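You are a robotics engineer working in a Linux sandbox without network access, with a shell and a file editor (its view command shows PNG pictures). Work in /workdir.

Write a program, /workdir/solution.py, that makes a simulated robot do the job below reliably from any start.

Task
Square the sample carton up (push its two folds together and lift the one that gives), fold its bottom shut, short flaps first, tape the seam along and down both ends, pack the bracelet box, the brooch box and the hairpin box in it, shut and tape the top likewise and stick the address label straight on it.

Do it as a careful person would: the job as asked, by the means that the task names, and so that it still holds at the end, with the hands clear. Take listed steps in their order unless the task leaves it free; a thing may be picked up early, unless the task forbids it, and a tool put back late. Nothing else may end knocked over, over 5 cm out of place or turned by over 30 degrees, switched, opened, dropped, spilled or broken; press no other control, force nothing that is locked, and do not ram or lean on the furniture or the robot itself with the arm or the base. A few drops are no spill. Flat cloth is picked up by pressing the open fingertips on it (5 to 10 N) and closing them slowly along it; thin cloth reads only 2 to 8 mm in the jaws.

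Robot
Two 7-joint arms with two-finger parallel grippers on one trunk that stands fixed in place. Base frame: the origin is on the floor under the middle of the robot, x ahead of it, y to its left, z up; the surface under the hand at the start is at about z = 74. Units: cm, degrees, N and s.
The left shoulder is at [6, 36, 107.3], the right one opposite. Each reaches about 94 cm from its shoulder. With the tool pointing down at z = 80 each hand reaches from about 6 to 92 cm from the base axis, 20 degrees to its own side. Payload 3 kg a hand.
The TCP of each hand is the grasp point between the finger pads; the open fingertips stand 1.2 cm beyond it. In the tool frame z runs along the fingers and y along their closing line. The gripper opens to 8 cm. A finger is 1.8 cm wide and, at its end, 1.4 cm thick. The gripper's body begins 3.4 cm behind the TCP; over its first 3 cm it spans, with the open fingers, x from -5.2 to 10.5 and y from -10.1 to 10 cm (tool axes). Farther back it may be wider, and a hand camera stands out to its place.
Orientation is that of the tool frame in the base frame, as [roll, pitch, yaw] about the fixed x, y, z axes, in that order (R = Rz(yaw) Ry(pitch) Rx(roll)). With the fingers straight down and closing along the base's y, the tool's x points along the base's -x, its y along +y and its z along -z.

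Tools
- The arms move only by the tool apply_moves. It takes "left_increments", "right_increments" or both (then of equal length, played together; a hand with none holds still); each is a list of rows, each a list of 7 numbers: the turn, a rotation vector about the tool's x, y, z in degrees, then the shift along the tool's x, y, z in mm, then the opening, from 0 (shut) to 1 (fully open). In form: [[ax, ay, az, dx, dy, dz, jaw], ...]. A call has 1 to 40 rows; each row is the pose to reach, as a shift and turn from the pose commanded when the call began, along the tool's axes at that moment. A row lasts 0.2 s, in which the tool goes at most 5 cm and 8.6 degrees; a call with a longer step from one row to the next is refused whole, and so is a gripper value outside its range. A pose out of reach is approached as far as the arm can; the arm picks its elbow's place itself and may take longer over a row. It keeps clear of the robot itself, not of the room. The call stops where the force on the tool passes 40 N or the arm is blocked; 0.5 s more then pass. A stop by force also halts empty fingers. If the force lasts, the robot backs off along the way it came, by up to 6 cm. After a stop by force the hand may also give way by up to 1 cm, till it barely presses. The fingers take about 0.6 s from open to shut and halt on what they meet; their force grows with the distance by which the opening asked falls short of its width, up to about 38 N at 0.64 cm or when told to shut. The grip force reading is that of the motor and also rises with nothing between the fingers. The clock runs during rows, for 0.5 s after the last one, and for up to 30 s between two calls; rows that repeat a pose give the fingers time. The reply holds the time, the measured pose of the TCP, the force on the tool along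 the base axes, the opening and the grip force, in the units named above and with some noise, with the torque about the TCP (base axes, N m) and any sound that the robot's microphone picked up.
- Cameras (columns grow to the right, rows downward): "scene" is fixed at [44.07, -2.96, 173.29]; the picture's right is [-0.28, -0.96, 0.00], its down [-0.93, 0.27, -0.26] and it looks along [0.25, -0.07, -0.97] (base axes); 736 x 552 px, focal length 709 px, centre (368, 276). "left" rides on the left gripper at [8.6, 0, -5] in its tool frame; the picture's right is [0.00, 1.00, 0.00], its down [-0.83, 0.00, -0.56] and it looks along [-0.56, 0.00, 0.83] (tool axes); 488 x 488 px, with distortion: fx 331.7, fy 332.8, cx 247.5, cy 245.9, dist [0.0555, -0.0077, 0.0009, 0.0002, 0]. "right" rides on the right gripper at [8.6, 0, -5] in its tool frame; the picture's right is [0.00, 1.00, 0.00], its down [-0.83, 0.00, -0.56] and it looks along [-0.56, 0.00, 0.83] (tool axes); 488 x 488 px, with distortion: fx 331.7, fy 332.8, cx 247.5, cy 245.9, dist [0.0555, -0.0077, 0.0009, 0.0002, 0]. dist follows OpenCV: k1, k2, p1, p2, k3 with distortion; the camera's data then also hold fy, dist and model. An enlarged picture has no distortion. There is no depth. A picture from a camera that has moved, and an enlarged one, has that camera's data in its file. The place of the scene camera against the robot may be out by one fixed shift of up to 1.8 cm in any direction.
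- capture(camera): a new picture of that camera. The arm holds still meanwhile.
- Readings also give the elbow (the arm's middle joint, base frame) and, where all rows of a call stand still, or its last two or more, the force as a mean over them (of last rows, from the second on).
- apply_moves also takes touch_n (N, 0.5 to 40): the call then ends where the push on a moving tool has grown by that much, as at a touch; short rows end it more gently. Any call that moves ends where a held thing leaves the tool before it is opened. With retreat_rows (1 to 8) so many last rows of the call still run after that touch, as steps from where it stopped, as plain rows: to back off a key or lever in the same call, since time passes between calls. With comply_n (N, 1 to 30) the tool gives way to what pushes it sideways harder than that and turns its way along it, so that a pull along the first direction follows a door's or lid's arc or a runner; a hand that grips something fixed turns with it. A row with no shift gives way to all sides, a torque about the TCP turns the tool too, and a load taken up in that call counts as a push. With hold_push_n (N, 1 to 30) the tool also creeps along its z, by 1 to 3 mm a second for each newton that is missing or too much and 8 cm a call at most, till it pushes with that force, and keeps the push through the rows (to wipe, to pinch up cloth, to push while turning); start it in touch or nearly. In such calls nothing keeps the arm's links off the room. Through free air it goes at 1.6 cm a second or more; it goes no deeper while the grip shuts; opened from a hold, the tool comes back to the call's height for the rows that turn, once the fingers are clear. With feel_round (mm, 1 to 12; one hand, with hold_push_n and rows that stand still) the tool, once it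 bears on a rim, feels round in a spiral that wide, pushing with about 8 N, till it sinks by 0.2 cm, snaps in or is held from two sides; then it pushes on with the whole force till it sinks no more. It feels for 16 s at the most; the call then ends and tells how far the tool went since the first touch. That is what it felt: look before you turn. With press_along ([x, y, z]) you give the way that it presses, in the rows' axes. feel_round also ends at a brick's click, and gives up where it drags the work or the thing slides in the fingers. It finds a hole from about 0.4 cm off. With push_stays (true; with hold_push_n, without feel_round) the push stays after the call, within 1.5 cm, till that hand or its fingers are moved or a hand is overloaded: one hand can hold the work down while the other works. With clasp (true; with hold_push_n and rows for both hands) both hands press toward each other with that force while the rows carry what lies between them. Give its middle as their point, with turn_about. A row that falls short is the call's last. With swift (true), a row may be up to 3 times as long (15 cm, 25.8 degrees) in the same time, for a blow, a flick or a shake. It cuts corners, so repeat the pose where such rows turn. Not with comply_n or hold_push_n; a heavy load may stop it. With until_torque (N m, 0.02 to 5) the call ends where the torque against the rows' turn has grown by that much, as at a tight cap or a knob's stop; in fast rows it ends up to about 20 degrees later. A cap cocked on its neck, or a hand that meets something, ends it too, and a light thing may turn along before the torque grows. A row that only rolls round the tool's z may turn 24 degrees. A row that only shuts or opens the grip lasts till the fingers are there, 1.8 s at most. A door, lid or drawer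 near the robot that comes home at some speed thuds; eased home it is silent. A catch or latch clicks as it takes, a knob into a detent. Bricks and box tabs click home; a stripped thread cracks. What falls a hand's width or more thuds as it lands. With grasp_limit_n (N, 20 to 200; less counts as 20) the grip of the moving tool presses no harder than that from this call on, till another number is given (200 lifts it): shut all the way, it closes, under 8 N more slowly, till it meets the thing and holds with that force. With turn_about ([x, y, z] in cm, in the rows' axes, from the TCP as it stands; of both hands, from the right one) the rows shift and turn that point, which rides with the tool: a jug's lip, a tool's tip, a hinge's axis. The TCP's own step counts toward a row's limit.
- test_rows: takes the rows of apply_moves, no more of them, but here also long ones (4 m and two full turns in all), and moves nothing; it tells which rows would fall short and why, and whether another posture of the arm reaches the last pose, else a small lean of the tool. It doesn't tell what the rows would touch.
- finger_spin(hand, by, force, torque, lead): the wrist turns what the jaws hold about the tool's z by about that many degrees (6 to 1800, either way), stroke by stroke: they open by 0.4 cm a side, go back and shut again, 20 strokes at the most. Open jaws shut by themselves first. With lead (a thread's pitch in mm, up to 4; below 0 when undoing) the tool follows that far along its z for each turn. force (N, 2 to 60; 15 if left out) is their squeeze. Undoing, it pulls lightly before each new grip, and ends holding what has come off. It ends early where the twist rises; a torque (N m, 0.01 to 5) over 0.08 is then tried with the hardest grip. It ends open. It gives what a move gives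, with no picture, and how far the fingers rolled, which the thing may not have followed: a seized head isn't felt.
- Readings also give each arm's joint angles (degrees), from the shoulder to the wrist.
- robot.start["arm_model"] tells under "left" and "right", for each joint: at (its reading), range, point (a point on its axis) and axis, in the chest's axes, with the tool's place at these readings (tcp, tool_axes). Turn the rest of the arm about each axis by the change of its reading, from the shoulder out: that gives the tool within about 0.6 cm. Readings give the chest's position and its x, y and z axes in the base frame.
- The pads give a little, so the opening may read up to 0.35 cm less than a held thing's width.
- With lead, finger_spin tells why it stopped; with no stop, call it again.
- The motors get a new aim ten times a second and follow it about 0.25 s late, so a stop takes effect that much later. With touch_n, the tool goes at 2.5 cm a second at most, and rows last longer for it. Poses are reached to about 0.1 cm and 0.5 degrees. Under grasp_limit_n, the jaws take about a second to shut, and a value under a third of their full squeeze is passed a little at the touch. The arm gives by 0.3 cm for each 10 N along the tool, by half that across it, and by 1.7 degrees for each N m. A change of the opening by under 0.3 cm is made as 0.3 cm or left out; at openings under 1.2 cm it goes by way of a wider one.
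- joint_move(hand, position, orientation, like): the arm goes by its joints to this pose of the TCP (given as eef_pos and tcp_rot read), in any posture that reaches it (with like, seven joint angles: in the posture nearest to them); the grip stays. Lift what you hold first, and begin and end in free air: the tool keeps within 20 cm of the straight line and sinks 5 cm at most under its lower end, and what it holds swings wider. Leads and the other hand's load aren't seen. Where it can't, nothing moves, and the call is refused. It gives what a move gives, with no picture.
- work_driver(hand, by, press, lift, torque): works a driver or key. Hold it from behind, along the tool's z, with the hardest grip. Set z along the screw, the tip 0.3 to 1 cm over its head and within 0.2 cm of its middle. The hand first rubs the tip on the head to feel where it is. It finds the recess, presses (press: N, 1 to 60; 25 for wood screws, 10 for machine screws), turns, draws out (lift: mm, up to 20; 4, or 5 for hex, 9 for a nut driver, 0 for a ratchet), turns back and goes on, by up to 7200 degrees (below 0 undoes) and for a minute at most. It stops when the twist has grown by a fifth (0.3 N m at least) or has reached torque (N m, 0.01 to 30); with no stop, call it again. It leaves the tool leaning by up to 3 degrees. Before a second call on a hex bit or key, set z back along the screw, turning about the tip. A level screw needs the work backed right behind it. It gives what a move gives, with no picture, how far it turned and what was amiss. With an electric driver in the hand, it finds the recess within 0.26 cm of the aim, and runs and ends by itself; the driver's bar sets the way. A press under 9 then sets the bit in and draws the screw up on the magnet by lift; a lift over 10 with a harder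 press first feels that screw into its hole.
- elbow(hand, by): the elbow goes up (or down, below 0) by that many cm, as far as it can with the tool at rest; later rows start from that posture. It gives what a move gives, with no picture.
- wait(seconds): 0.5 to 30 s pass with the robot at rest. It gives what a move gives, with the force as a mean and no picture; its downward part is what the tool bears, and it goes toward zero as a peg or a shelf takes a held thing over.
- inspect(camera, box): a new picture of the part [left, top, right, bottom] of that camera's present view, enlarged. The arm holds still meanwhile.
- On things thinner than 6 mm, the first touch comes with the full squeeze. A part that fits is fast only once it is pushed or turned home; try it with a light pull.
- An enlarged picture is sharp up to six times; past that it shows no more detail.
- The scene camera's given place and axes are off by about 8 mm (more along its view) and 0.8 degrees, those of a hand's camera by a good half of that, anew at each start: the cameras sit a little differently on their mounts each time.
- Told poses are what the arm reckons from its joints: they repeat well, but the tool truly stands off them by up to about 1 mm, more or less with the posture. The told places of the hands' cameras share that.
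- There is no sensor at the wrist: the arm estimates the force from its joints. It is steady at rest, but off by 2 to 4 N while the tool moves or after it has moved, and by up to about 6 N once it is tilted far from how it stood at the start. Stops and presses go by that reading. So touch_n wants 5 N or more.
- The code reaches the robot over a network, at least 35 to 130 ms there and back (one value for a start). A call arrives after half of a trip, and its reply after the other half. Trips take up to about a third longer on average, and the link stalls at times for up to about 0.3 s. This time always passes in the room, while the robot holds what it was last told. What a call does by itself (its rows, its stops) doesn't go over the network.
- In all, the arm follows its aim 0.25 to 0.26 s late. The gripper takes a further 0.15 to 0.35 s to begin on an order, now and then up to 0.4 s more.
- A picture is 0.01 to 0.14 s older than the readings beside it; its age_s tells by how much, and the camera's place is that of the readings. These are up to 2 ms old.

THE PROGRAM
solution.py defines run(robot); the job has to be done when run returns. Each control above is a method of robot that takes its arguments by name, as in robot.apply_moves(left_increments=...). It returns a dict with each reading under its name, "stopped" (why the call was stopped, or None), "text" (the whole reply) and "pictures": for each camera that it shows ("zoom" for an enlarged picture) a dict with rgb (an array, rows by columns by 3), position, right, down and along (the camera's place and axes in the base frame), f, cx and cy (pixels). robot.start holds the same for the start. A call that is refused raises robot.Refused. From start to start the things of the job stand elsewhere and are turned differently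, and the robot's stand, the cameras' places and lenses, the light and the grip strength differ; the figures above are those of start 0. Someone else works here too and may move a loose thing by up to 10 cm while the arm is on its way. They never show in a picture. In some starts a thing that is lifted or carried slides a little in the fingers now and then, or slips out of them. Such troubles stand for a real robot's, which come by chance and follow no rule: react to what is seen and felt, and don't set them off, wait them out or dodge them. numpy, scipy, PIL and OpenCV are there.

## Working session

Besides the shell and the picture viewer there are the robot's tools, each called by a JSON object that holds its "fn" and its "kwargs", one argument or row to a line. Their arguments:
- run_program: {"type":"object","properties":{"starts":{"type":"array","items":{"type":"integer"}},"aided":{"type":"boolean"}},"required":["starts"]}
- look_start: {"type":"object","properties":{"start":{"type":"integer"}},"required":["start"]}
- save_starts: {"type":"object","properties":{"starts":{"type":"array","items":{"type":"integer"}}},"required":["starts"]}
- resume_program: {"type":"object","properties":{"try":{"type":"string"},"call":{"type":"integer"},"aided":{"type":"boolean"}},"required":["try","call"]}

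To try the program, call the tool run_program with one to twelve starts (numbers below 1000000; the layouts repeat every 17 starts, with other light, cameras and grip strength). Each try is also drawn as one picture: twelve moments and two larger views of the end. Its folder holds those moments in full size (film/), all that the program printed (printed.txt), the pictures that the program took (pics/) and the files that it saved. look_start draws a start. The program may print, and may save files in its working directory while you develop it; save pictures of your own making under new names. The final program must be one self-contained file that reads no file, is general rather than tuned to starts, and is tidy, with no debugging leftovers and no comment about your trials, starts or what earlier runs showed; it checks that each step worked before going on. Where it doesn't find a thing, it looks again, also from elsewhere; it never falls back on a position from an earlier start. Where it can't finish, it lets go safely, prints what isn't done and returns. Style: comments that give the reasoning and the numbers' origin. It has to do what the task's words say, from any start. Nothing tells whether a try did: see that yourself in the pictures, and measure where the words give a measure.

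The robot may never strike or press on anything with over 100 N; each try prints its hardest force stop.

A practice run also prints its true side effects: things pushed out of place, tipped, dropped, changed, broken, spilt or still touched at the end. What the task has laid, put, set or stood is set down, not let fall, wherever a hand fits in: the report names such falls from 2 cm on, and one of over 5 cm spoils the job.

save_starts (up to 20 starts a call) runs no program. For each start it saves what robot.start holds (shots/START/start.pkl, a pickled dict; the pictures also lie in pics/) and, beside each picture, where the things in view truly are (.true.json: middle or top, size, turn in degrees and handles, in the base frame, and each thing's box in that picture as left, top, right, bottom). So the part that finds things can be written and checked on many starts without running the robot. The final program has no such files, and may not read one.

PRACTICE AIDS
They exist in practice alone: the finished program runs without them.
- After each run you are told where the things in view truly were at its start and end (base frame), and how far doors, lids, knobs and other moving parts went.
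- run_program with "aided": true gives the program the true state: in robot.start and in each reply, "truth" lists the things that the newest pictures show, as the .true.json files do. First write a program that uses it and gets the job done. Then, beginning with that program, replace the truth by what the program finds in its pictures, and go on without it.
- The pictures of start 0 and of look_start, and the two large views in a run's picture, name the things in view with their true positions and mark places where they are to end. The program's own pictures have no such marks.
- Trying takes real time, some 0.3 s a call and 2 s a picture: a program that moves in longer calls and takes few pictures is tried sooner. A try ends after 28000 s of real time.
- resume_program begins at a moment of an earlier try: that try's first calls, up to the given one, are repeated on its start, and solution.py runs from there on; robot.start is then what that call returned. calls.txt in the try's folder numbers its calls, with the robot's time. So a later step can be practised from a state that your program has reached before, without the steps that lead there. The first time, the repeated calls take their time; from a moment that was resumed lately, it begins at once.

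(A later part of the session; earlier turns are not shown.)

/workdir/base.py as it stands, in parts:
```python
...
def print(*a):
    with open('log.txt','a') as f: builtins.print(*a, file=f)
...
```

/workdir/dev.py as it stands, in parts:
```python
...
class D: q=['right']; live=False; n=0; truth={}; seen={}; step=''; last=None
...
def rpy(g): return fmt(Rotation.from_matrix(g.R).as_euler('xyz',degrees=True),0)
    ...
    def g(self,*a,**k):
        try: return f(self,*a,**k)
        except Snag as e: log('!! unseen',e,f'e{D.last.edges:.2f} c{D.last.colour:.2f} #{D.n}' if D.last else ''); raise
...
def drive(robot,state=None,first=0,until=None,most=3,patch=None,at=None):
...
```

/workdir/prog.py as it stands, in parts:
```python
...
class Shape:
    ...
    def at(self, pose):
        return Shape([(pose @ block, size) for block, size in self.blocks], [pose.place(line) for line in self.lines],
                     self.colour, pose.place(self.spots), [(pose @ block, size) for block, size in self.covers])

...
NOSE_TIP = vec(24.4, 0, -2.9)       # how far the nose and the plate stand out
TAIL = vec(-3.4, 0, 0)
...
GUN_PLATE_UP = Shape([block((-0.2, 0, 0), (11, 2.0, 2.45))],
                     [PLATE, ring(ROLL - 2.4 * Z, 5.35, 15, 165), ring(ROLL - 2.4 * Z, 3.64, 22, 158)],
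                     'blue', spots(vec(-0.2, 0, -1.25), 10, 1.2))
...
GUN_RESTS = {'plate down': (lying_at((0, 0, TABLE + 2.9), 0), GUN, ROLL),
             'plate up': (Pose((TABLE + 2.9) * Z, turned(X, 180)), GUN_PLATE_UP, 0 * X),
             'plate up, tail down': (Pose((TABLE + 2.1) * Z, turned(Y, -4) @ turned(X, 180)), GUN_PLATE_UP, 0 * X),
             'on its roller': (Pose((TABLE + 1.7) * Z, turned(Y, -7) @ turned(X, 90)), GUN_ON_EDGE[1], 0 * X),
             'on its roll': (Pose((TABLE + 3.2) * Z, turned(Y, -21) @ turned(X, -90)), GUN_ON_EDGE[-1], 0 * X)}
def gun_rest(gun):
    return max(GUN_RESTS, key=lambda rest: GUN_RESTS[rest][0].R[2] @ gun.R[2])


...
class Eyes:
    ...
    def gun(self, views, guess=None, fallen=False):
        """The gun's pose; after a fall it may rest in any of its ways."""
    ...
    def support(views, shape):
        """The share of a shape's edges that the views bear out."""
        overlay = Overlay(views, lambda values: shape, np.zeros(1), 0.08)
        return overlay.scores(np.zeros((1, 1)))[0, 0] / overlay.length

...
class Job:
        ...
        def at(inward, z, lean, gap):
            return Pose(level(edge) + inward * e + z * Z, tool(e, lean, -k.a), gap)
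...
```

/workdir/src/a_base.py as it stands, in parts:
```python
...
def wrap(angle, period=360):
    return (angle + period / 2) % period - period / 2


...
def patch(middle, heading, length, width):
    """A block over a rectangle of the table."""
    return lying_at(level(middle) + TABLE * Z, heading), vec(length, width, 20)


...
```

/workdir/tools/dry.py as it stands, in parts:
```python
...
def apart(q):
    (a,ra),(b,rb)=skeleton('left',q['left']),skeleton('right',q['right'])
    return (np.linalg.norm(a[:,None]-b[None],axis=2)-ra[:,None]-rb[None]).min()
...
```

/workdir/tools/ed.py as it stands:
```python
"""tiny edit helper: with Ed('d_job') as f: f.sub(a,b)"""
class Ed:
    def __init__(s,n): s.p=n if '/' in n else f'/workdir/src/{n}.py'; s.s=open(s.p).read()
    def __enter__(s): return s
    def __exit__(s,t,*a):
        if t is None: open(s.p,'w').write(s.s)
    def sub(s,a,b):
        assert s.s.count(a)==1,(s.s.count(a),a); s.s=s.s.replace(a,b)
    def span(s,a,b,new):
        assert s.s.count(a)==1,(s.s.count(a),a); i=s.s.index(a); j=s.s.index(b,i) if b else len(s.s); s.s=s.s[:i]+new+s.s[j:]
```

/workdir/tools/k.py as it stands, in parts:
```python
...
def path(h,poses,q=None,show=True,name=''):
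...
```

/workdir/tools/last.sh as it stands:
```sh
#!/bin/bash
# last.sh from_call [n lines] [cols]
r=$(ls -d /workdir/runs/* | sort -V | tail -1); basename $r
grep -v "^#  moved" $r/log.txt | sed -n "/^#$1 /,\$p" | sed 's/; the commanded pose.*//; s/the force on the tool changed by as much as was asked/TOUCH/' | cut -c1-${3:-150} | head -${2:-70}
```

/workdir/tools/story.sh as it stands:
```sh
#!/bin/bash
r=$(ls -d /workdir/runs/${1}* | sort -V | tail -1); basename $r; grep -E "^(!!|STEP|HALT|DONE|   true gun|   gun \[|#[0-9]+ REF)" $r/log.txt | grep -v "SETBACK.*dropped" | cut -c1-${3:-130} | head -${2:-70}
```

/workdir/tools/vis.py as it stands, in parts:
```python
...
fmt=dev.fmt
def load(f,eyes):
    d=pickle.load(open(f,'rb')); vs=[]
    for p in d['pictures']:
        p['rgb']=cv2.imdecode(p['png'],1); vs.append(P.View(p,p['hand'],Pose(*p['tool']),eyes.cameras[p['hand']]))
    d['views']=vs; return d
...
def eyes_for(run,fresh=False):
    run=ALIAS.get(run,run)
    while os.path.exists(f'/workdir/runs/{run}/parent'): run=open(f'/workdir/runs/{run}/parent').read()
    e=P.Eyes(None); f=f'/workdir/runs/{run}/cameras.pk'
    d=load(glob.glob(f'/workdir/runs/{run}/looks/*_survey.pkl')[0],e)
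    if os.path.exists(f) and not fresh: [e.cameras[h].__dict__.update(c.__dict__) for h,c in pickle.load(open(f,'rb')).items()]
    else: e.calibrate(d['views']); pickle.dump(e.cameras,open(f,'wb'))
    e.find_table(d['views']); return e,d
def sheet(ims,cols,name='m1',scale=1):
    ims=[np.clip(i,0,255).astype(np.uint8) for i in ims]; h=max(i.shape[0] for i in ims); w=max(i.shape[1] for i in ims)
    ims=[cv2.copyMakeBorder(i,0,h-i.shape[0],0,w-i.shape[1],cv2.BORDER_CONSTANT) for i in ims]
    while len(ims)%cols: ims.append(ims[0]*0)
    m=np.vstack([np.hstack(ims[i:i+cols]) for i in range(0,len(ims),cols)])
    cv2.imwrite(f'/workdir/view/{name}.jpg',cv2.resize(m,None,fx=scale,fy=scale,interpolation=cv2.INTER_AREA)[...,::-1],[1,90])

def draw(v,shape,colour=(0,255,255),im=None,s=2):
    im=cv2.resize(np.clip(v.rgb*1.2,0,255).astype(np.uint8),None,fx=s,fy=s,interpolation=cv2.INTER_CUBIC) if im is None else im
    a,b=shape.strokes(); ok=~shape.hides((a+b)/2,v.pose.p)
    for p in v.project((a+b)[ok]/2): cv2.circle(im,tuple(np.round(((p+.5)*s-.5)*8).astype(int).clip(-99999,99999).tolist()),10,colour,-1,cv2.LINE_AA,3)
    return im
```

{"fn": "resume_program", "kwargs": {
  "try": "087_start39",
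  "call": 589,
  "aided": true
}}

```text
start 39: the program ran to its end; ended at 1295 s after 28 calls; force stops 0; side effects: none; picture: runs/089_start39/film.png
truly, at the start (base frame, cm): sample carton middle [62.5, -17.8, 74.2], turned -71.0 degrees; bracelet box middle [71.6, 7.7, 75.6], turned -147.0 degrees; sample carton inside top [58.5, -19.2, 81.8], turned -71.0 degrees; brooch box middle [57.3, 6.3, 75.8], turned -18.0 degrees; hairpin box middle [60.4, 27.7, 75.5], turned -96.0 degrees; address label middle [82.8, 13.3, 81.5], turned -93.0 degrees; sample carton back bottom flap middle [59.3, -34.8, 75.1], turned to 0.0 degrees (shut 90.0, open 0.0); sample carton front bottom flap middle [54.3, -20.7, 74.2], turned to 0.0 degrees (shut 90.0, open 0.0); sample carton left bottom flap middle [53.5, -17.2, 74.8], turned to 0.0 degrees (shut 90.0, open 0.0); sample carton back wall middle [67.4, -32.0, 75.1], turned to 178.0 degrees (shut 90.0, open 0.0); sample carton left wall middle [61.3, -14.5, 74.8], turned to 2.0 degrees (shut 90.0, open 0.0); sample carton back top flap middle [75.6, -29.1, 75.1], turned to 0.0 degrees (shut 90.0, open 0.0); sample carton front top flap middle [70.6, -15.0, 74.2], turned to 0.0 degrees (shut 90.0, open 0.0); sample carton left top flap middle [69.1, -11.8, 74.8], turned to 0.0 degrees (shut 90.0, open 0.0); blue tape gun middle [65.3, -52.8, 76.9], turned -8.0 degrees; label feeder middle [85.4, 13.2, 77.7], turned -93.0 degrees
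truly, at the end (base frame, cm): sample carton middle [49.2, -17.0, 86.4], turned -57.0 degrees; bracelet box middle [44.1, 28.1, 75.6], turned -90.0 degrees; sample carton inside top [55.7, -12.8, 90.6], turned -57.0 degrees; brooch box middle [74.1, 30.0, 75.8], turned -90.0 degrees; hairpin box middle [60.4, 27.7, 75.5], turned -96.0 degrees; address label middle [82.8, 13.3, 81.5], turned -93.0 degrees; sample carton right wall middle [61.9, -22.5, 86.4], turned to 87.4 degrees (shut 90.0, open 0.0); blue tape gun middle [67.4, -51.0, 76.9], turned -77.0 degrees; sample carton right bottom flap middle [60.0, -19.3, 90.3], turned to 98.3 degrees (shut 90.0, open 0.0); sample carton front bottom flap middle [52.4, -14.9, 91.2], turned to 90.4 degrees (shut 90.0, open 0.0); sample carton back bottom flap middle [59.3, -11.3, 91.2], turned to 90.5 degrees (shut 90.0, open 0.0); sample carton front top flap middle [49.2, -17.0, 77.8], turned to -0.6 degrees (shut 90.0, open 0.0); sample carton back wall middle [62.5, -9.2, 86.4], turned to 92.6 degrees (shut 90.0, open 0.0); sample carton back top flap middle [62.4, -9.3, 77.8], turned to 1.1 degrees (shut 90.0, open 0.0); leaflet middle [96.2, -24.2, 87.3], turned -94.0 degrees; sample carton left bottom flap middle [51.7, -7.0, 90.4], turned to 96.8 degrees (shut 90.0, open 0.0)
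truly, parts that move: sample carton back bottom flap turns from 90 (shut) to 0 (open) degrees: 0 at the start, 0 to 90.5 on the way, 90.5 at the end; sample carton front bottom flap turns from 90 (shut) to 0 (open) degrees: 0 at the start, 0 to 90.4 on the way, 90.4 at the end; sample carton left bottom flap turns from 90 (shut) to 0 (open) degrees: 0 at the start, 0 to 96.8 on the way, 96.8 at the end; sample carton back wall turns from 90 (shut) to 0 (open) degrees: 178 at the start, 92.6 to 178 on the way, 92.6 at the end; sample carton left wall turns from 90 (shut) to 0 (open) degrees: 2 at the start, 2 to 87.4 on the way, 87.4 at the end; sample carton back top flap turns from 90 (shut) to 0 (open) degrees: 0 at the start, 0 to 1.1 on the way, 1.1 at the end; sample carton front top flap turns from 90 (shut) to 0 (open) degrees: 0 at the start, -0.6 to 0 on the way, -0.6 at the end; sample carton left top flap turns from 90 (shut) to 0 (open) degrees: 0 at the start, -1 to 0 on the way, -1 at the end
Setback: the tape gun is not to be seen
```

```bash
cd /workdir && tools/last.sh 614 45 120
```

```text
089_start39
#614 j R[66.3 -38.3 106.0] F[-0 -4 -0] w8.0 q[-14 12 10 105 8 67 70] el137 
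#615 a R[66.2 -38.2 90.9] F[-0 -3 -1] w4.8 q[-15 23 12 113 7 48 68] el133 
#616 a R[66.3 -38.3 87.9] F[1 -3 0] w4.8 q[-15 26 11 113 7 44 68] el132 
!! unseen the tape gun is not to be seen e0.25 c1.00 #617
!! SETBACK #617 the tape gun is not to be seen grasp_handle:1541 gun:882
HALT 617
```

```bash
cd /workdir && cat > /tmp/e3.py <<'E'
import sys; sys.path.insert(0,'/workdir/tools')
from vis import *
e,_=eyes_for('082_start39'); ims=[]
for f in sorted(glob.glob('/workdir/runs/08[789]_start39/looks/*_gun.pkl')):
    d=load(f,e); t=d['true']; print(f[14:],e.support(d['views'],GUN_PLATE_UP.at(t)),dev.rpy(t),fmt(t.p))
    ims.append(draw(d['views'][0],GUN_PLATE_UP.at(t))[150:,200:780])
sheet(ims[-3:],3,scale=.9)
E
python3 /tmp/e3.py
```

```text
087_start39/looks/0594_gun.pkl 0.387857034907887 [180 0 -77] [67.0 -41.5 76.9]
088_start39/looks/0617_gun.pkl 0.39037544800921564 [180 0 -77] [67.0 -41.5 76.9]
088_start39/looks/0655_gun.pkl 0.46551489258436873 [177 -3 -85] [71.9 -37.0 76.1]
089_start39/looks/0617_gun.pkl 0.2878812640190348 [180 0 -77] [67.0 -41.5 76.9]
```

View /workdir/view/m1.jpg

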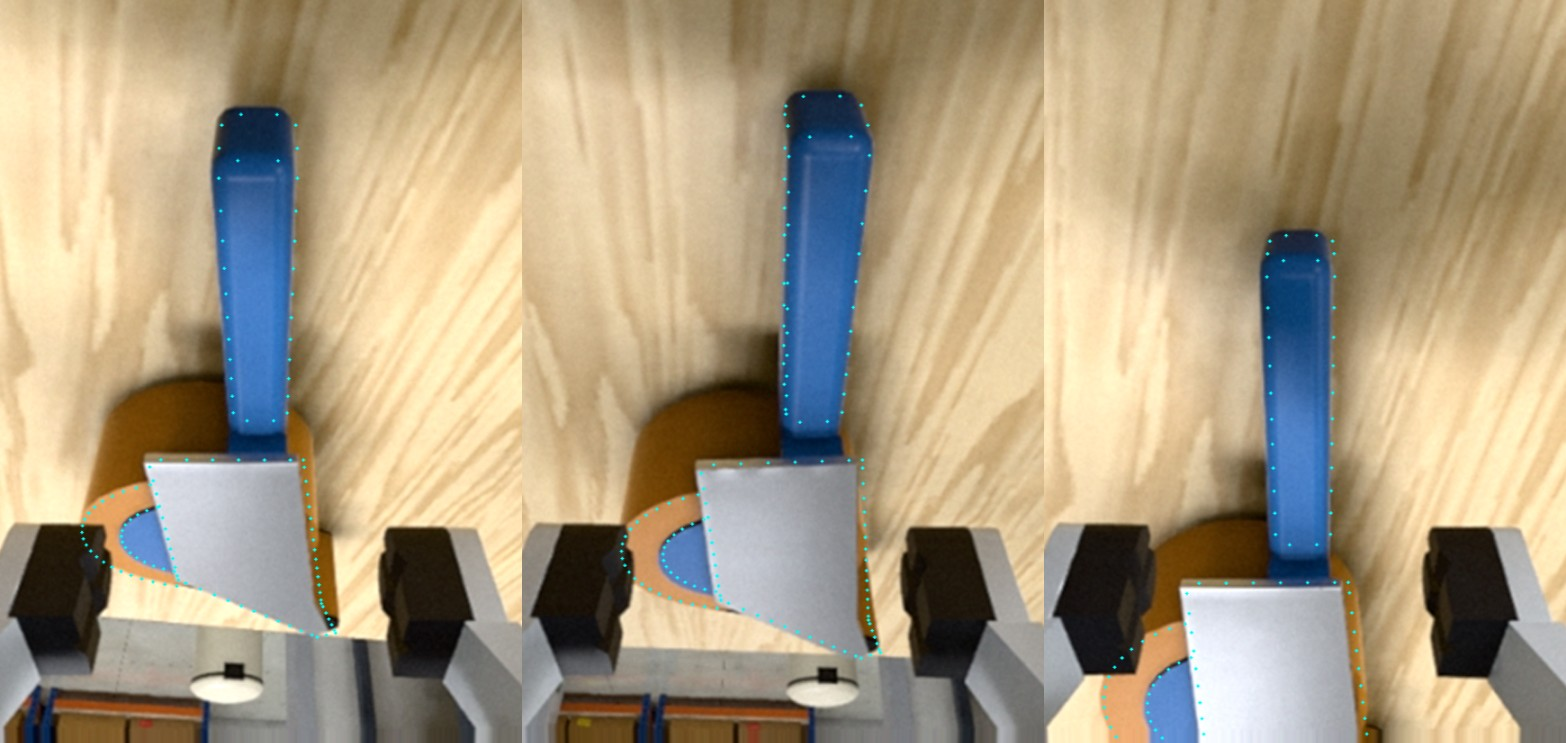

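```bash
cd /workdir && cat > /tmp/p9.py <<'E'
from ed import Ed
with Ed('c_eyes') as f:
    f.sub("least=(0.4, 0.4)) @ turn","least=(0.4 if shape is GUN else 0.25, 0.4)) @ turn")
E
PYTHONPATH=tools python3 /tmp/p9.py; python3 -c "import dev"
```

```text
(no output)
```

{"fn": "resume_program", "kwargs": {
  "try": "087_start39",
  "call": 589,
  "aided": true
}}

```text
start 39: the program ran to its end; ended at 1301 s after 29 calls; force stops 0; side effects: none; picture: runs/090_start39/film.png
truly, at the start (base frame, cm): sample carton middle [62.5, -17.8, 74.2], turned -71.0 degrees; bracelet box middle [71.6, 7.7, 75.6], turned -147.0 degrees; sample carton inside top [58.5, -19.2, 81.8], turned -71.0 degrees; brooch box middle [57.3, 6.3, 75.8], turned -18.0 degrees; hairpin box middle [60.4, 27.7, 75.5], turned -96.0 degrees; address label middle [82.8, 13.3, 81.5], turned -93.0 degrees; sample carton back bottom flap middle [59.3, -34.8, 75.1], turned to 0.0 degrees (shut 90.0, open 0.0); sample carton front bottom flap middle [54.3, -20.7, 74.2], turned to 0.0 degrees (shut 90.0, open 0.0); sample carton left bottom flap middle [53.5, -17.2, 74.8], turned to 0.0 degrees (shut 90.0, open 0.0); sample carton back wall middle [67.4, -32.0, 75.1], turned to 178.0 degrees (shut 90.0, open 0.0); sample carton left wall middle [61.3, -14.5, 74.8], turned to 2.0 degrees (shut 90.0, open 0.0); sample carton back top flap middle [75.6, -29.1, 75.1], turned to 0.0 degrees (shut 90.0, open 0.0); sample carton front top flap middle [70.6, -15.0, 74.2], turned to 0.0 degrees (shut 90.0, open 0.0); sample carton left top flap middle [69.1, -11.8, 74.8], turned to 0.0 degrees (shut 90.0, open 0.0); blue tape gun middle [65.3, -52.8, 76.9], turned -8.0 degrees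; label feeder middle [85.4, 13.2, 77.7], turned -93.0 degrees
truly, at the end (base frame, cm): sample carton middle [49.2, -17.0, 86.4], turned -57.0 degrees; bracelet box middle [44.1, 28.1, 75.6], turned -90.0 degrees; sample carton inside top [55.7, -12.8, 90.6], turned -57.0 degrees; brooch box middle [74.1, 30.0, 75.8], turned -90.0 degrees; hairpin box middle [60.4, 27.7, 75.5], turned -96.0 degrees; address label middle [82.8, 13.3, 81.5], turned -93.0 degrees; blue tape gun middle [67.4, -51.0, 76.9], turned -77.0 degrees; sample carton right wall middle [61.9, -22.5, 86.4], turned to 87.4 degrees (shut 90.0, open 0.0); sample carton right bottom flap middle [60.0, -19.3, 90.3], turned to 98.3 degrees (shut 90.0, open 0.0); sample carton front bottom flap middle [52.4, -14.9, 91.2], turned to 90.4 degrees (shut 90.0, open 0.0); sample carton front top flap middle [49.2, -17.0, 77.8], turned to -0.6 degrees (shut 90.0, open 0.0); sample carton back bottom flap middle [59.3, -11.3, 91.2], turned to 90.5 degrees (shut 90.0, open 0.0); sample carton back wall middle [62.5, -9.2, 86.4], turned to 92.6 degrees (shut 90.0, open 0.0); sample carton back top flap middle [62.4, -9.3, 77.8], turned to 1.1 degrees (shut 90.0, open 0.0); leaflet middle [96.2, -24.2, 87.3], turned -94.0 degrees; sample carton left bottom flap middle [51.7, -7.0, 90.4], turned to 96.8 degrees (shut 90.0, open 0.0)
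truly, parts that move: sample carton back bottom flap turns from 90 (shut) to 0 (open) degrees: 0 at the start, 0 to 90.5 on the way, 90.5 at the end; sample carton front bottom flap turns from 90 (shut) to 0 (open) degrees: 0 at the start, 0 to 90.4 on the way, 90.4 at the end; sample carton left bottom flap turns from 90 (shut) to 0 (open) degrees: 0 at the start, 0 to 96.8 on the way, 96.8 at the end; sample carton back wall turns from 90 (shut) to 0 (open) degrees: 178 at the start, 92.6 to 178 on the way, 92.6 at the end; sample carton left wall turns from 90 (shut) to 0 (open) degrees: 2 at the start, 2 to 87.4 on the way, 87.4 at the end; sample carton back top flap turns from 90 (shut) to 0 (open) degrees: 0 at the start, 0 to 1.1 on the way, 1.1 at the end; sample carton front top flap turns from 90 (shut) to 0 (open) degrees: 0 at the start, -0.6 to 0 on the way, -0.6 at the end; sample carton left top flap turns from 90 (shut) to 0 (open) degrees: 0 at the start, -1 to 0 on the way, -1 at the end
Setback: the right hand fell short of its pose
```

```bash
cd /workdir && tools/last.sh 618 45 60
```

```text
090_start39
#618 a R[66.9 -41.4 84.5] F[1 -5 -1] w4.8 q[62 74 -78 114 89
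!! SETBACK #618 the right hand fell short of its pose grasp_
HALT 618
```

```bash
cd /workdir && grep "gun \[" runs/090_start39/log.txt; cat > /tmp/p9.py <<'E'
from ed import Ed
with Ed('c_eyes') as f:
    f.sub("""            starts += [(*seed[:2], heading) for heading in range(0, period, 30)]
""","""            # From near by, too little of a long thing shows to tell its ends apart.
            headings = guess.heading + np.arange(-60, 91, 30) if guess else range(0, period, 30)
            starts += [(*seed[:2], heading) for heading in headings]
""")
E
PYTHONPATH=tools python3 /tmp/p9.py; cat > /tmp/e3.py <<'E'
import sys; sys.path.insert(0,'/workdir/tools')
from vis import *
e,_=eyes_for('082_start39'); ims=[]
for f in sorted(glob.glob('/workdir/runs/08[4-9]_start39/looks/*_gun.pkl')):
    d=load(f,e); t=d['true']
    try: g=e.gun(d['views'],d['guess']); print(f[14:17],f[-12:-8],gun_rest(g),fmt(g.p-t.p),round(wrap(g.heading-t.heading)),round(e.support(d['views'],GUN_RESTS[gun_rest(g)][1].at(g)),2))
    except Snag: print(f,dev.D.last)
E
python3 /tmp/e3.py
```

```text
   true gun [67.0 -41.5 76.9] [180 0 -77] 
   gun [66.9 -41.6] [-180 0 -77] err[0.0 0.1] -0.5 e0.22 c0.68 
!! gun [66.7 -41.0] [180 0 103] err[-0.6 0.2] 179.5 e0.22 c1.00 
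084 0376 on its roll [-0.1 -0.2 0.0] -1 0.52
084 0409 on its roll [-0.1 -0.2 0.0] -1 0.53
085 0376 on its roll [0.0 -0.3 0.0] -1 0.55
085 0388 plate down [-0.0 -0.0 0.0] 1 0.68
085 0409 plate down [0.0 -0.1 0.0] 1 0.76
085 0451 on its roll [-0.1 -0.4 0.0] -2 0.52
086 0451 on its roll [-0.1 -0.4 0.0] -1 0.57
086 0463 plate down [-0.1 -0.1 0.0] 1 0.68
086 0484 plate down [-0.0 0.0 0.0] 0 0.8
086 0529 plate down [-0.1 -0.0 0.0] 0 0.77
086 0565 plate down [-0.1 -0.1 0.0] 0 0.68
087 0594 plate up [-0.2 0.1 0.0] 0 0.63
088 0617 plate up [-0.1 -0.1 0.0] 0 0.65
088 0655 plate up, tail down [0.0 -0.2 0.0] -1 0.66
089 0617 plate up [-0.2 0.1 0.0] 0 0.69
```

{"fn": "resume_program", "kwargs": {
  "try": "087_start39",
  "call": 589,
  "aided": true
}}

```text
start 39: the program ran to its end; ended at 1320 s after 60 calls; force stops 0; side effects: sample gun is still touched; picture: runs/091_start39/film.png
truly, at the start (base frame, cm): sample carton middle [62.5, -17.8, 74.2], turned -71.0 degrees; bracelet box middle [71.6, 7.7, 75.6], turned -147.0 degrees; sample carton inside top [58.5, -19.2, 81.8], turned -71.0 degrees; brooch box middle [57.3, 6.3, 75.8], turned -18.0 degrees; hairpin box middle [60.4, 27.7, 75.5], turned -96.0 degrees; address label middle [82.8, 13.3, 81.5], turned -93.0 degrees; sample carton back bottom flap middle [59.3, -34.8, 75.1], turned to 0.0 degrees (shut 90.0, open 0.0); sample carton front bottom flap middle [54.3, -20.7, 74.2], turned to 0.0 degrees (shut 90.0, open 0.0); sample carton left bottom flap middle [53.5, -17.2, 74.8], turned to 0.0 degrees (shut 90.0, open 0.0); sample carton back wall middle [67.4, -32.0, 75.1], turned to 178.0 degrees (shut 90.0, open 0.0); sample carton left wall middle [61.3, -14.5, 74.8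], turned to 2.0 degrees (shut 90.0, open 0.0); sample carton back top flap middle [75.6, -29.1, 75.1], turned to 0.0 degrees (shut 90.0, open 0.0); sample carton front top flap middle [70.6, -15.0, 74.2], turned to 0.0 degrees (shut 90.0, open 0.0); sample carton left top flap middle [69.1, -11.8, 74.8], turned to 0.0 degrees (shut 90.0, open 0.0); blue tape gun middle [65.3, -52.8, 76.9], turned -8.0 degrees; label feeder middle [85.4, 13.2, 77.7], turned -93.0 degrees
truly, at the end (base frame, cm): sample carton middle [49.2, -17.0, 86.4], turned -57.0 degrees; bracelet box middle [44.1, 28.1, 75.6], turned -90.0 degrees; sample carton inside top [55.7, -12.8, 90.6], turned -57.0 degrees; brooch box middle [74.1, 30.0, 75.8], turned -90.0 degrees; hairpin box middle [60.4, 27.7, 75.5], turned -96.0 degrees; address label middle [82.8, 13.3, 81.5], turned -93.0 degrees; blue tape gun middle [65.4, -42.7, 92.1], turned -77.0 degrees; sample carton right wall middle [61.9, -22.5, 86.4], turned to 87.4 degrees (shut 90.0, open 0.0); sample carton right bottom flap middle [60.0, -19.3, 90.3], turned to 98.3 degrees (shut 90.0, open 0.0); sample carton front bottom flap middle [52.4, -14.9, 91.2], turned to 90.4 degrees (shut 90.0, open 0.0); sample carton back bottom flap middle [59.3, -11.3, 91.2], turned to 90.5 degrees (shut 90.0, open 0.0); sample carton right top flap middle [61.8, -22.5, 78.2], turned to 1.4 degrees (shut 90.0, open 0.0); sample carton back wall middle [62.5, -9.2, 86.4], turned to 92.6 degrees (shut 90.0, open 0.0); sample carton left bottom flap middle [51.7, -7.0, 90.4], turned to 96.8 degrees (shut 90.0, open 0.0); sample carton front top flap middle [49.2, -17.0, 77.8], turned to -0.6 degrees (shut 90.0, open 0.0); leaflet middle [96.2, -24.2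, 87.3], turned -94.0 degrees
truly, parts that move: sample carton back bottom flap turns from 90 (shut) to 0 (open) degrees: 0 at the start, 0 to 90.5 on the way, 90.5 at the end; sample carton front bottom flap turns from 90 (shut) to 0 (open) degrees: 0 at the start, 0 to 90.4 on the way, 90.4 at the end; sample carton left bottom flap turns from 90 (shut) to 0 (open) degrees: 0 at the start, 0 to 96.8 on the way, 96.8 at the end; sample carton back wall turns from 90 (shut) to 0 (open) degrees: 178 at the start, 92.6 to 178 on the way, 92.6 at the end; sample carton left wall turns from 90 (shut) to 0 (open) degrees: 2 at the start, 2 to 87.4 on the way, 87.4 at the end; sample carton back top flap turns from 90 (shut) to 0 (open) degrees: 0 at the start, 0 to 1.1 on the way, 1.1 at the end; sample carton front top flap turns from 90 (shut) to 0 (open) degrees: 0 at the start, -0.6 to 0 on the way, -0.6 at the end; sample carton left top flap turns from 90 (shut) to 0 (open) degrees: 0 at the start, -1 to 0 on the way, -1 at the end
```

```bash
cd /workdir && tools/last.sh 618 45 60
```

```text
091_start39
#618 a R[66.0 -38.0 81.5] F[-0 -4 -4] w4.8 q[-14 33 11 113 7
#619 a R[66.1 -38.1 78.1] F[-1 -2 -0] w4.8 q[-14 37 10 112 6
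#620 a R[66.1 -38.0 76.9] F[-0 -4 0] w4.8 q[-13 39 10 112 6 
#621 a R[66.2 -38.0 76.9] F[1 -4 0] w2.2/21 q[-13 39 10 112 
   tcp in gun [-3.61 0.04 -0.04] [180 0 -77] 180
#623 a R[66.0 -38.0 79.0] F[2 -2 -4] w2.2/22 q[-13 36 10 113
   tcp in gun [-3.68 0.03 -0.03] [180 5 -78] 175
#625 a R[66.1 -38.0 80.9] F[0 -4 -4] w2.2/22 q[-13 34 10 113
   tcp in gun [-3.63 -0.01 -0.05] [-180 9 -77] 171
#627 a R[66.1 -38.0 82.8] F[1 -3 -4] w2.2/22 q[-13 31 10 114
   tcp in gun [-3.62 0.03 -0.03] [-180 13 -77] 167
#629 a R[66.1 -38.0 84.8] F[2 -2 -3] w2.2/21 q[-15 29 12 114
   tcp in gun [-3.60 -0.07 -0.15] [-174 16 -77] 163
#631 a R[66.1 -38.0 86.8] F[0 -3 -6] w2.2/22 q[-15 27 12 114
   tcp in gun [-3.61 -0.07 -0.10] [180 22 -77] 158
#633 a R[66.1 -38.0 88.9] F[0 -4 -5] w2.2/22 q[-15 25 12 114
   tcp in gun [-3.61 -0.15 -0.30] [-167 24 -77] 153
#635 a R[66.1 -38.0 91.0] F[0 -4 -3] w2.2/22 q[-15 22 12 113
   tcp in gun [-3.67 -0.16 -0.40] [-166 29 -77] 148
#637 a R[66.0 -38.0 92.9] F[0 -4 -4] w2.2/22 q[-15 20 12 113
   tcp in gun [-3.77 0.01 -0.22] [180 37 -77] 143
#639 a R[66.0 -38.0 94.9] F[1 -4 -3] w2.2/22 q[-15 19 12 112
   tcp in gun [-3.75 -0.04 -0.26] [-180 42 -77] 138
#641 a R[66.0 -37.9 96.9] F[-1 -3 -4] w2.2/22 q[-15 17 12 11
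   tcp in gun [-3.93 -0.07 -0.22] [180 49 -77] 131
#643 a R[66.0 -38.0 98.9] F[2 -4 -5] w2.2/22 q[-15 16 12 110
   tcp in gun [-4.03 0.00 -0.33] [180 56 -77] 124
#645 a R[66.0 -38.0 100.9] F[1 -3 -5] w2.2/22 q[-15 14 12 10
   tcp in gun [-4.12 -0.33 -0.52] [-151 60 -78] 116
#647 a R[66.0 -38.0 102.8] F[-0 -3 -6] w2.2/22 q[-15 13 12 1
   tcp in gun [-4.12 -0.68 -0.66] [-136 60 -77] 111
#649 a R[66.1 -37.9 104.9] F[1 -0 -5] w2.2/21 q[-15 12 12 10
HALT 649
```

```bash
cd /workdir && cat > /tmp/p9.py <<'E'
from ed import Ed
with Ed('d_job') as f:
    f.sub("TABLE + length + 3), step=1.5)","TABLE + length + 3), step=1)")
    f.sub("length = NOSE_TIP[0] - TAIL[0] + 0.5","length = NOSE_TIP[0] - TAIL[0] + 0.7      # it creeps a little in the jaws")
E
PYTHONPATH=tools python3 /tmp/p9.py; cat > solution.py <<'E'
import sys; sys.path.insert(0,'/workdir')
import dev,drops
def run(robot): dev.drive(robot,state='087_start39',first=18,at=589,most=2,patch=drops.patch([(-12.7,-1,-10),(-5,1.3,0),(6,1.3,35),(12.7,-3,66)]))
E
python3 -c "import dev"
```

```text
(no output)
```

{"fn": "resume_program", "kwargs": {
  "try": "087_start39",
  "call": 589,
  "aided": true
}}

```text
start 39: the program ran to its end; ended at 2057 s after 397 calls; force stops 0; side effects: none; picture: runs/092_start39/film.png
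truly, at the start (base frame, cm): sample carton middle [62.5, -17.8, 74.2], turned -71.0 degrees; bracelet box middle [71.6, 7.7, 75.6], turned -147.0 degrees; sample carton inside top [58.5, -19.2, 81.8], turned -71.0 degrees; brooch box middle [57.3, 6.3, 75.8], turned -18.0 degrees; hairpin box middle [60.4, 27.7, 75.5], turned -96.0 degrees; address label middle [82.8, 13.3, 81.5], turned -93.0 degrees; sample carton back bottom flap middle [59.3, -34.8, 75.1], turned to 0.0 degrees (shut 90.0, open 0.0); sample carton front bottom flap middle [54.3, -20.7, 74.2], turned to 0.0 degrees (shut 90.0, open 0.0); sample carton left bottom flap middle [53.5, -17.2, 74.8], turned to 0.0 degrees (shut 90.0, open 0.0); sample carton back wall middle [67.4, -32.0, 75.1], turned to 178.0 degrees (shut 90.0, open 0.0); sample carton left wall middle [61.3, -14.5, 74.8], turned to 2.0 degrees (shut 90.0, open 0.0); sample carton back top flap middle [75.6, -29.1, 75.1], turned to 0.0 degrees (shut 90.0, open 0.0); sample carton front top flap middle [70.6, -15.0, 74.2], turned to 0.0 degrees (shut 90.0, open 0.0); sample carton left top flap middle [69.1, -11.8, 74.8], turned to 0.0 degrees (shut 90.0, open 0.0); blue tape gun middle [65.3, -52.8, 76.9], turned -8.0 degrees; label feeder middle [85.4, 13.2, 77.7], turned -93.0 degrees
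truly, at the end (base frame, cm): sample carton middle [50.4, -18.6, 86.4], turned -54.0 degrees; bracelet box middle [44.1, 28.1, 75.6], turned -90.0 degrees; sample carton inside top [56.6, -14.1, 90.6], turned -54.0 degrees; brooch box middle [74.1, 30.0, 75.8], turned -90.0 degrees; hairpin box middle [60.4, 27.7, 75.5], turned -96.0 degrees; address label middle [82.8, 13.3, 81.5], turned -93.0 degrees; sample carton front bottom flap middle [53.5, -16.3, 91.2], turned to 90.5 degrees (shut 90.0, open 0.0); sample carton right bottom flap middle [61.3, -20.3, 90.3], turned to 98.2 degrees (shut 90.0, open 0.0); sample carton right wall middle [63.3, -23.5, 86.4], turned to 87.4 degrees (shut 90.0, open 0.0); sample carton front top flap middle [50.4, -18.6, 77.8], turned to 0.2 degrees (shut 90.0, open 0.0); sample carton back bottom flap middle [60.2, -12.4, 91.2], turned to 90.5 degrees (shut 90.0, open 0.0); sample carton right top flap middle [63.3, -23.4, 78.2], turned to 0.8 degrees (shut 90.0, open 0.0); sample carton left bottom flap middle [52.4, -8.4, 90.4], turned to 96.5 degrees (shut 90.0, open 0.0); blue tape gun middle [40.6, 13.8, 78.6], turned -48.0 degrees; sample carton back wall middle [63.3, -10.2, 86.4], turned to 92.6 degrees (shut 90.0, open 0.0); sample carton left wall middle [50.4, -5.3, 86.4], turned to 87.4 degrees (shut 90.0, open 0.0)
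truly, parts that move: sample carton back bottom flap turns from 90 (shut) to 0 (open) degrees: 0 at the start, 0 to 90.5 on the way, 90.5 at the end; sample carton front bottom flap turns from 90 (shut) to 0 (open) degrees: 0 at the start, 0 to 90.5 on the way, 90.5 at the end; sample carton left bottom flap turns from 90 (shut) to 0 (open) degrees: 0 at the start, 0 to 96.8 on the way, 96.5 at the end; sample carton back wall turns from 90 (shut) to 0 (open) degrees: 178 at the start, 92.6 to 178 on the way, 92.6 at the end; sample carton left wall turns from 90 (shut) to 0 (open) degrees: 2 at the start, 2 to 87.4 on the way, 87.4 at the end; sample carton back top flap turns from 90 (shut) to 0 (open) degrees: 0 at the start, 0 to 1.1 on the way, 0.6 at the end; sample carton front top flap turns from 90 (shut) to 0 (open) degrees: 0 at the start, -0.6 to 0.2 on the way, 0.2 at the end; sample carton left top flap turns from 90 (shut) to 0 (open) degrees: 0 at the start, -1 to 1.3 on the way, 1.3 at the end
Setback: stopped in row 14 (right hand): the held thing left the tool; the commanded pose is now the measured one
Setback: dropped
Setback: stopped in row 1 (right hand): the held thing left the tool; the commanded pose is now the measured one
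Setback: dropped
Setback: dropped
Setback: it found no way there; nothing moved
```

```bash
cd /workdir && tools/story.sh 092
```

```text
092_start39
   true gun [67.0 -41.5 76.9] [180 0 -77] 
   gun [67.0 -41.6] [-180 0 -78] err[0.1 0.0] -0.6 e0.22 c0.69 
STEP 18 right_gun call 612
   gun [66.9 -41.7] [180 0 -77] err[0.2 0.2] -0.4 e0.61 c1.00 
!! SETBACK #623 stopped in row 14 (right hand): the held thing left the tool; the commanded pose is now the measured one right_gun
   true gun [55.8 -66.7 76.9] [0 0 20] 
   gun [55.8 -66.7] [0 0 20] err[-0.0 -0.0] -0.3 e0.15 c0.66 
STEP 19 drop_test call 649
   gun [55.8 -66.7] [0 0 20] err[-0.0 0.0] -0.1 e0.79 c0.88 
!! DROP (-12.7, -1, -10)
   true gun [64.4 -60.8 76.1] [177 -3 142] 
   gun [64.2 -60.9] [180 -4 141] err[0.1 -0.2] -0.6 e0.23 c0.71 tilt176 
STEP 20 right_gun call 693
   gun [64.5 -61.0] [180 -4 142] err[-0.2 -0.1] -0.5 e0.66 c1.00 tilt176 
   gun [53.3 -49.8] [0 0 -20] err[-0.0 -0.0] -0.1 e0.74 c1.00 
STEP 21 slide_carton call 709
STEP 22 drop_test call 725
   gun [53.4 -49.8] [0 0 -20] err[0.0 -0.0] 0.0 e0.77 c0.95 
!! SETBACK #737 stopped in row 1 (right hand): the held thing left the tool; the commanded pose is now the measured one carry_gun:
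   true gun [52.7 -51.8 76.9] [0 0 -8] 
   gun [52.7 -51.8] [0 0 -8] err[0.0 -0.0] -0.3 e0.19 c0.60 
STEP 23 drop_test call 765
   gun [52.7 -51.8] [0 0 -8] err[0.0 -0.0] 0.0 e0.77 c0.94 
!! DROP (6, 1.3, 35)
   true gun [70.0 -10.4 76.9] [0 0 -140] 
   gun [70.0 -10.3] [0 0 -139] err[-0.1 -0.0] 0.9 e0.15 c0.76 
STEP 24 free_gun call 809
   true gun [72.1 -23.8 76.9] [0 0 -138] 
   gun [72.2 -23.8] [0 0 -138] err[-0.0 0.1] -0.3 e0.05 c0.71 
STEP 25 free_gun call 841
   true gun [69.7 -37.5 76.9] [0 0 -138] 
   gun [69.7 -37.5] [0 0 -138] err[0.0 0.0] -0.5 e0.20 c0.85 
STEP 26 right_gun call 873
   gun [69.7 -37.5] [0 0 -138] err[-0.0 -0.0] -0.3 e0.83 c0.61 
   gun [53.8 -50.7] [0 0 -20] err[-0.1 0.0] -0.4 e0.75 c1.00 
STEP 27 slide_carton call 889
STEP 28 drop_test call 905
   gun [53.9 -50.7] [0 0 -20] err[-0.1 0.1] -0.4 e0.80 c1.00 
!! DROP (12.7, -3, 66)
   true gun [34.5 15.2 75.8] [90 -7 -55] 
   gun [34.4 15.2] [90 -7 -55] err[-0.1 -0.1] 0.2 e0.22 c0.87 
STEP 29 free_gun call 950
   true gun [34.5 20.5 75.8] [90 -7 -48] 
   gun [34.4 20.6] [90 -7 -48] err[-0.1 -0.1] 0.0 e0.17 c0.87 
STEP 30 right_gun call 982
#984 REFUSED joint_move it found no way there; nothing moved
#985 REFUSED joint_move it found no way there; nothing moved
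!! SETBACK #984 it found no way there; nothing moved right_gun:1639 hop:301
HALT 984
```

```bash
cd /workdir
tools/last.sh 621 4 130; tools/last.sh 730 9 130; sed -n '621,623p;733,737p' runs/092_start39/calls.txt;  tools/last.sh 950 12 130; sed -n '/def tail_grip/,/# ----.* taping/p' src/d_job.py
```

```text
092_start39
#621 a R[66.2 -38.5 76.9] F[1 -2 -3] w2.2/22 
#622 a R[66.1 -38.5 105.5] F[1 -3 -5] w2.2/22 
#623 a R[66.8 -42.9 105.5] F[1 -2 -0] w0.0/16 in row 14 (right hand): the held thing left the tool
!! SETBACK #623 stopped in row 14 (right hand): the held thing left the tool
092_start39
621 1304.4 s apply_moves
622 1311.4 s apply_moves
623 1314.6 s apply_moves
733 1538.4 s apply_moves
734 1540.6 s apply_moves
735 1541.6 s apply_moves
736 1542.7 s elbow
737 1543.2 s apply_moves
092_start39
    def tail_grip(self, gun):
        """The roomiest way to take a gun by the tail of its handle: room to spare, the camera's side, the hand's pose."""
        u, tail = unit(level(gun.R[:, 0])), gun.place(TAIL)
        tail[2] = max(tail[2], TABLE + TIP + 0.5)
        others, own = self.solids(but='gun'), [(gun @ pose, size) for pose, size in (HANDLE, GUN_BODY)]

        def room(pose):
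            hand = self.arms.outline('right', pose)
            return min(self.room_for('right', pose, others), 2 * clearance(hand, own), 6 * (hand[:, 2].min() - TABLE), 2)
        poses = [(side, Pose(tail, tool(u, lean, side * u), 4.8)) for lean in (10, 0, 20, -10, 30, -25, 40) for side in (-1, 1)]
        return max(((room(pose), side, pose) for side, pose in poses), key=first)

    def gun_room(self, gun):
        """Room round a fallen gun and for the hand that is to lift it."""
        return min(clearance(gun.place(GUN_OUTLINE), self.solids(but='gun')) - 1, self.tail_grip(gun)[0])

    def free_gun(self):
        """Slide a fallen gun by its roll toward the open part of the table."""
        gun, blocks = self.gun, self.solids(but='gun')
        roll = gun.place(ROLL) + (2.4 if gun_rest(gun).startswith('plate') else 5.35) * Z

        def merit(shift):
            passing = min(clearance((gun + t * shift).place(GUN_OUTLINE), blocks) for t in (0.3, 0.6))
            return (self.gun_room(gun + shift) + 2 * min(passing, 0.5) + min(self.eyes.margin(roll + shift) - 12, 0)
                    - 0.15 * np.linalg.norm(level(gun.p + shift) - (58, -55, 0)))
        shift = max((d * direction(heading) for d in (7, 14) for heading in range(0, 360, 20)), key=merit)
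        self.nudge(roll, shift, blocks)
        self.take_stock(1)

    def right_gun(self):
        """Hang a fallen gun from the tail of its handle and lay it down again, plate down, where it can be taken."""
        arms, gun, blocks = self.arms, self.gun, self.solids(but='gun')
        rest, u = gun_rest(gun), unit(level(gun.R[:, 0]))
        flip = 1 if rest in ('plate down', 'on its roller') else -1
        _, side, pose = self.tail_grip(gun)
        arms.park('left')
        arms.hop({'right': pose + 14 * Z}, max(104, self.carton.height + 14))
        self.grasp_handle(gun.inverse() @ pose)
        length = NOSE_TIP[0] - TAIL[0] + 0.7      # it creeps a little in the jaws
        ahead = direction(0 if side * flip < 0 else -20)       # so the last joint has room

        def rising(nose, toward, angle, lean, camera):
            """The hand holds the tail of a gun that stands on its nose, at this angle from the vertical."""
            back, up = length * sind(angle), length * cosd(angle) - NOSE_TIP[2] * sind(angle)
            return Pose(level(nose) - back * toward + (TABLE + up) * Z, tool(toward, lean, camera))
        # The nose stays on the table till the jaws' friction lifts it, some 20 degrees short of the vertical.
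        tail = arms.aim['right'].p
        arms.go('right', arms.column('right', Pose(tail, arms.aim['right'].R), tail[2] + 12)
                + arms.column('right', Pose(tail + 12 * Z, upright(side * u)), TABLE + length + 3), step=1)
        camera = side * flip * ahead
        nose = max((vec(76, y, 0) for y in (-58, -66, -50, -74)),
                   key=lambda nose: min(3, clearance(nose + TABLE * Z + spots(-14 * X, 34, 20), blocks)))
        hanging = spots(0 * X, 16, 16, 4) + length * Z
        arms.carry('right', rising(nose - 8 * ahead, ahead, 0, 0, camera) + 3 * Z, hanging, blocks)
        # Leaning the hand brings the nose ahead on whichever side it hung. On the arc that follows, the
        # nose comes down at the same spot whatever its angle.
        arms.go('right', [rising(nose, ahead, 0, 40, camera) + 2 * Z] + [
            rising(nose, ahead, angle, np.interp(angle, (25, 55), (40, 12)), camera) for angle in range(0, 91, 10)], step=1.5)
        laid = arms.aim['right']
        if not rest.startswith('plate'):
            # Taken across the plate, it now stands on its roller. Past 20 degrees it tips onto the plate.
            arms.go('right', Pose(laid.p + 1.5 * Z + 3 * np.cross(Z, ahead), turned(ahead, -35) @ laid.R), turn=3)
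        arms.grip('right', OPEN)
        arms.go('right', [arms.aim['right'] + (-5 * arms.aim['right'].R[:, 2]), laid.opened(OPEN) + (16 * Z + 8 * ahead)], settle=2)
        self.gun = self.eyes.gun(self.eyes.look('right'), lying_at(
            nose - (length + TAIL[0]) * ahead + GUN_RESTS['plate down'][0].p, heading_of(ahead)))

    # ------------------------------------------------------------ taping
```

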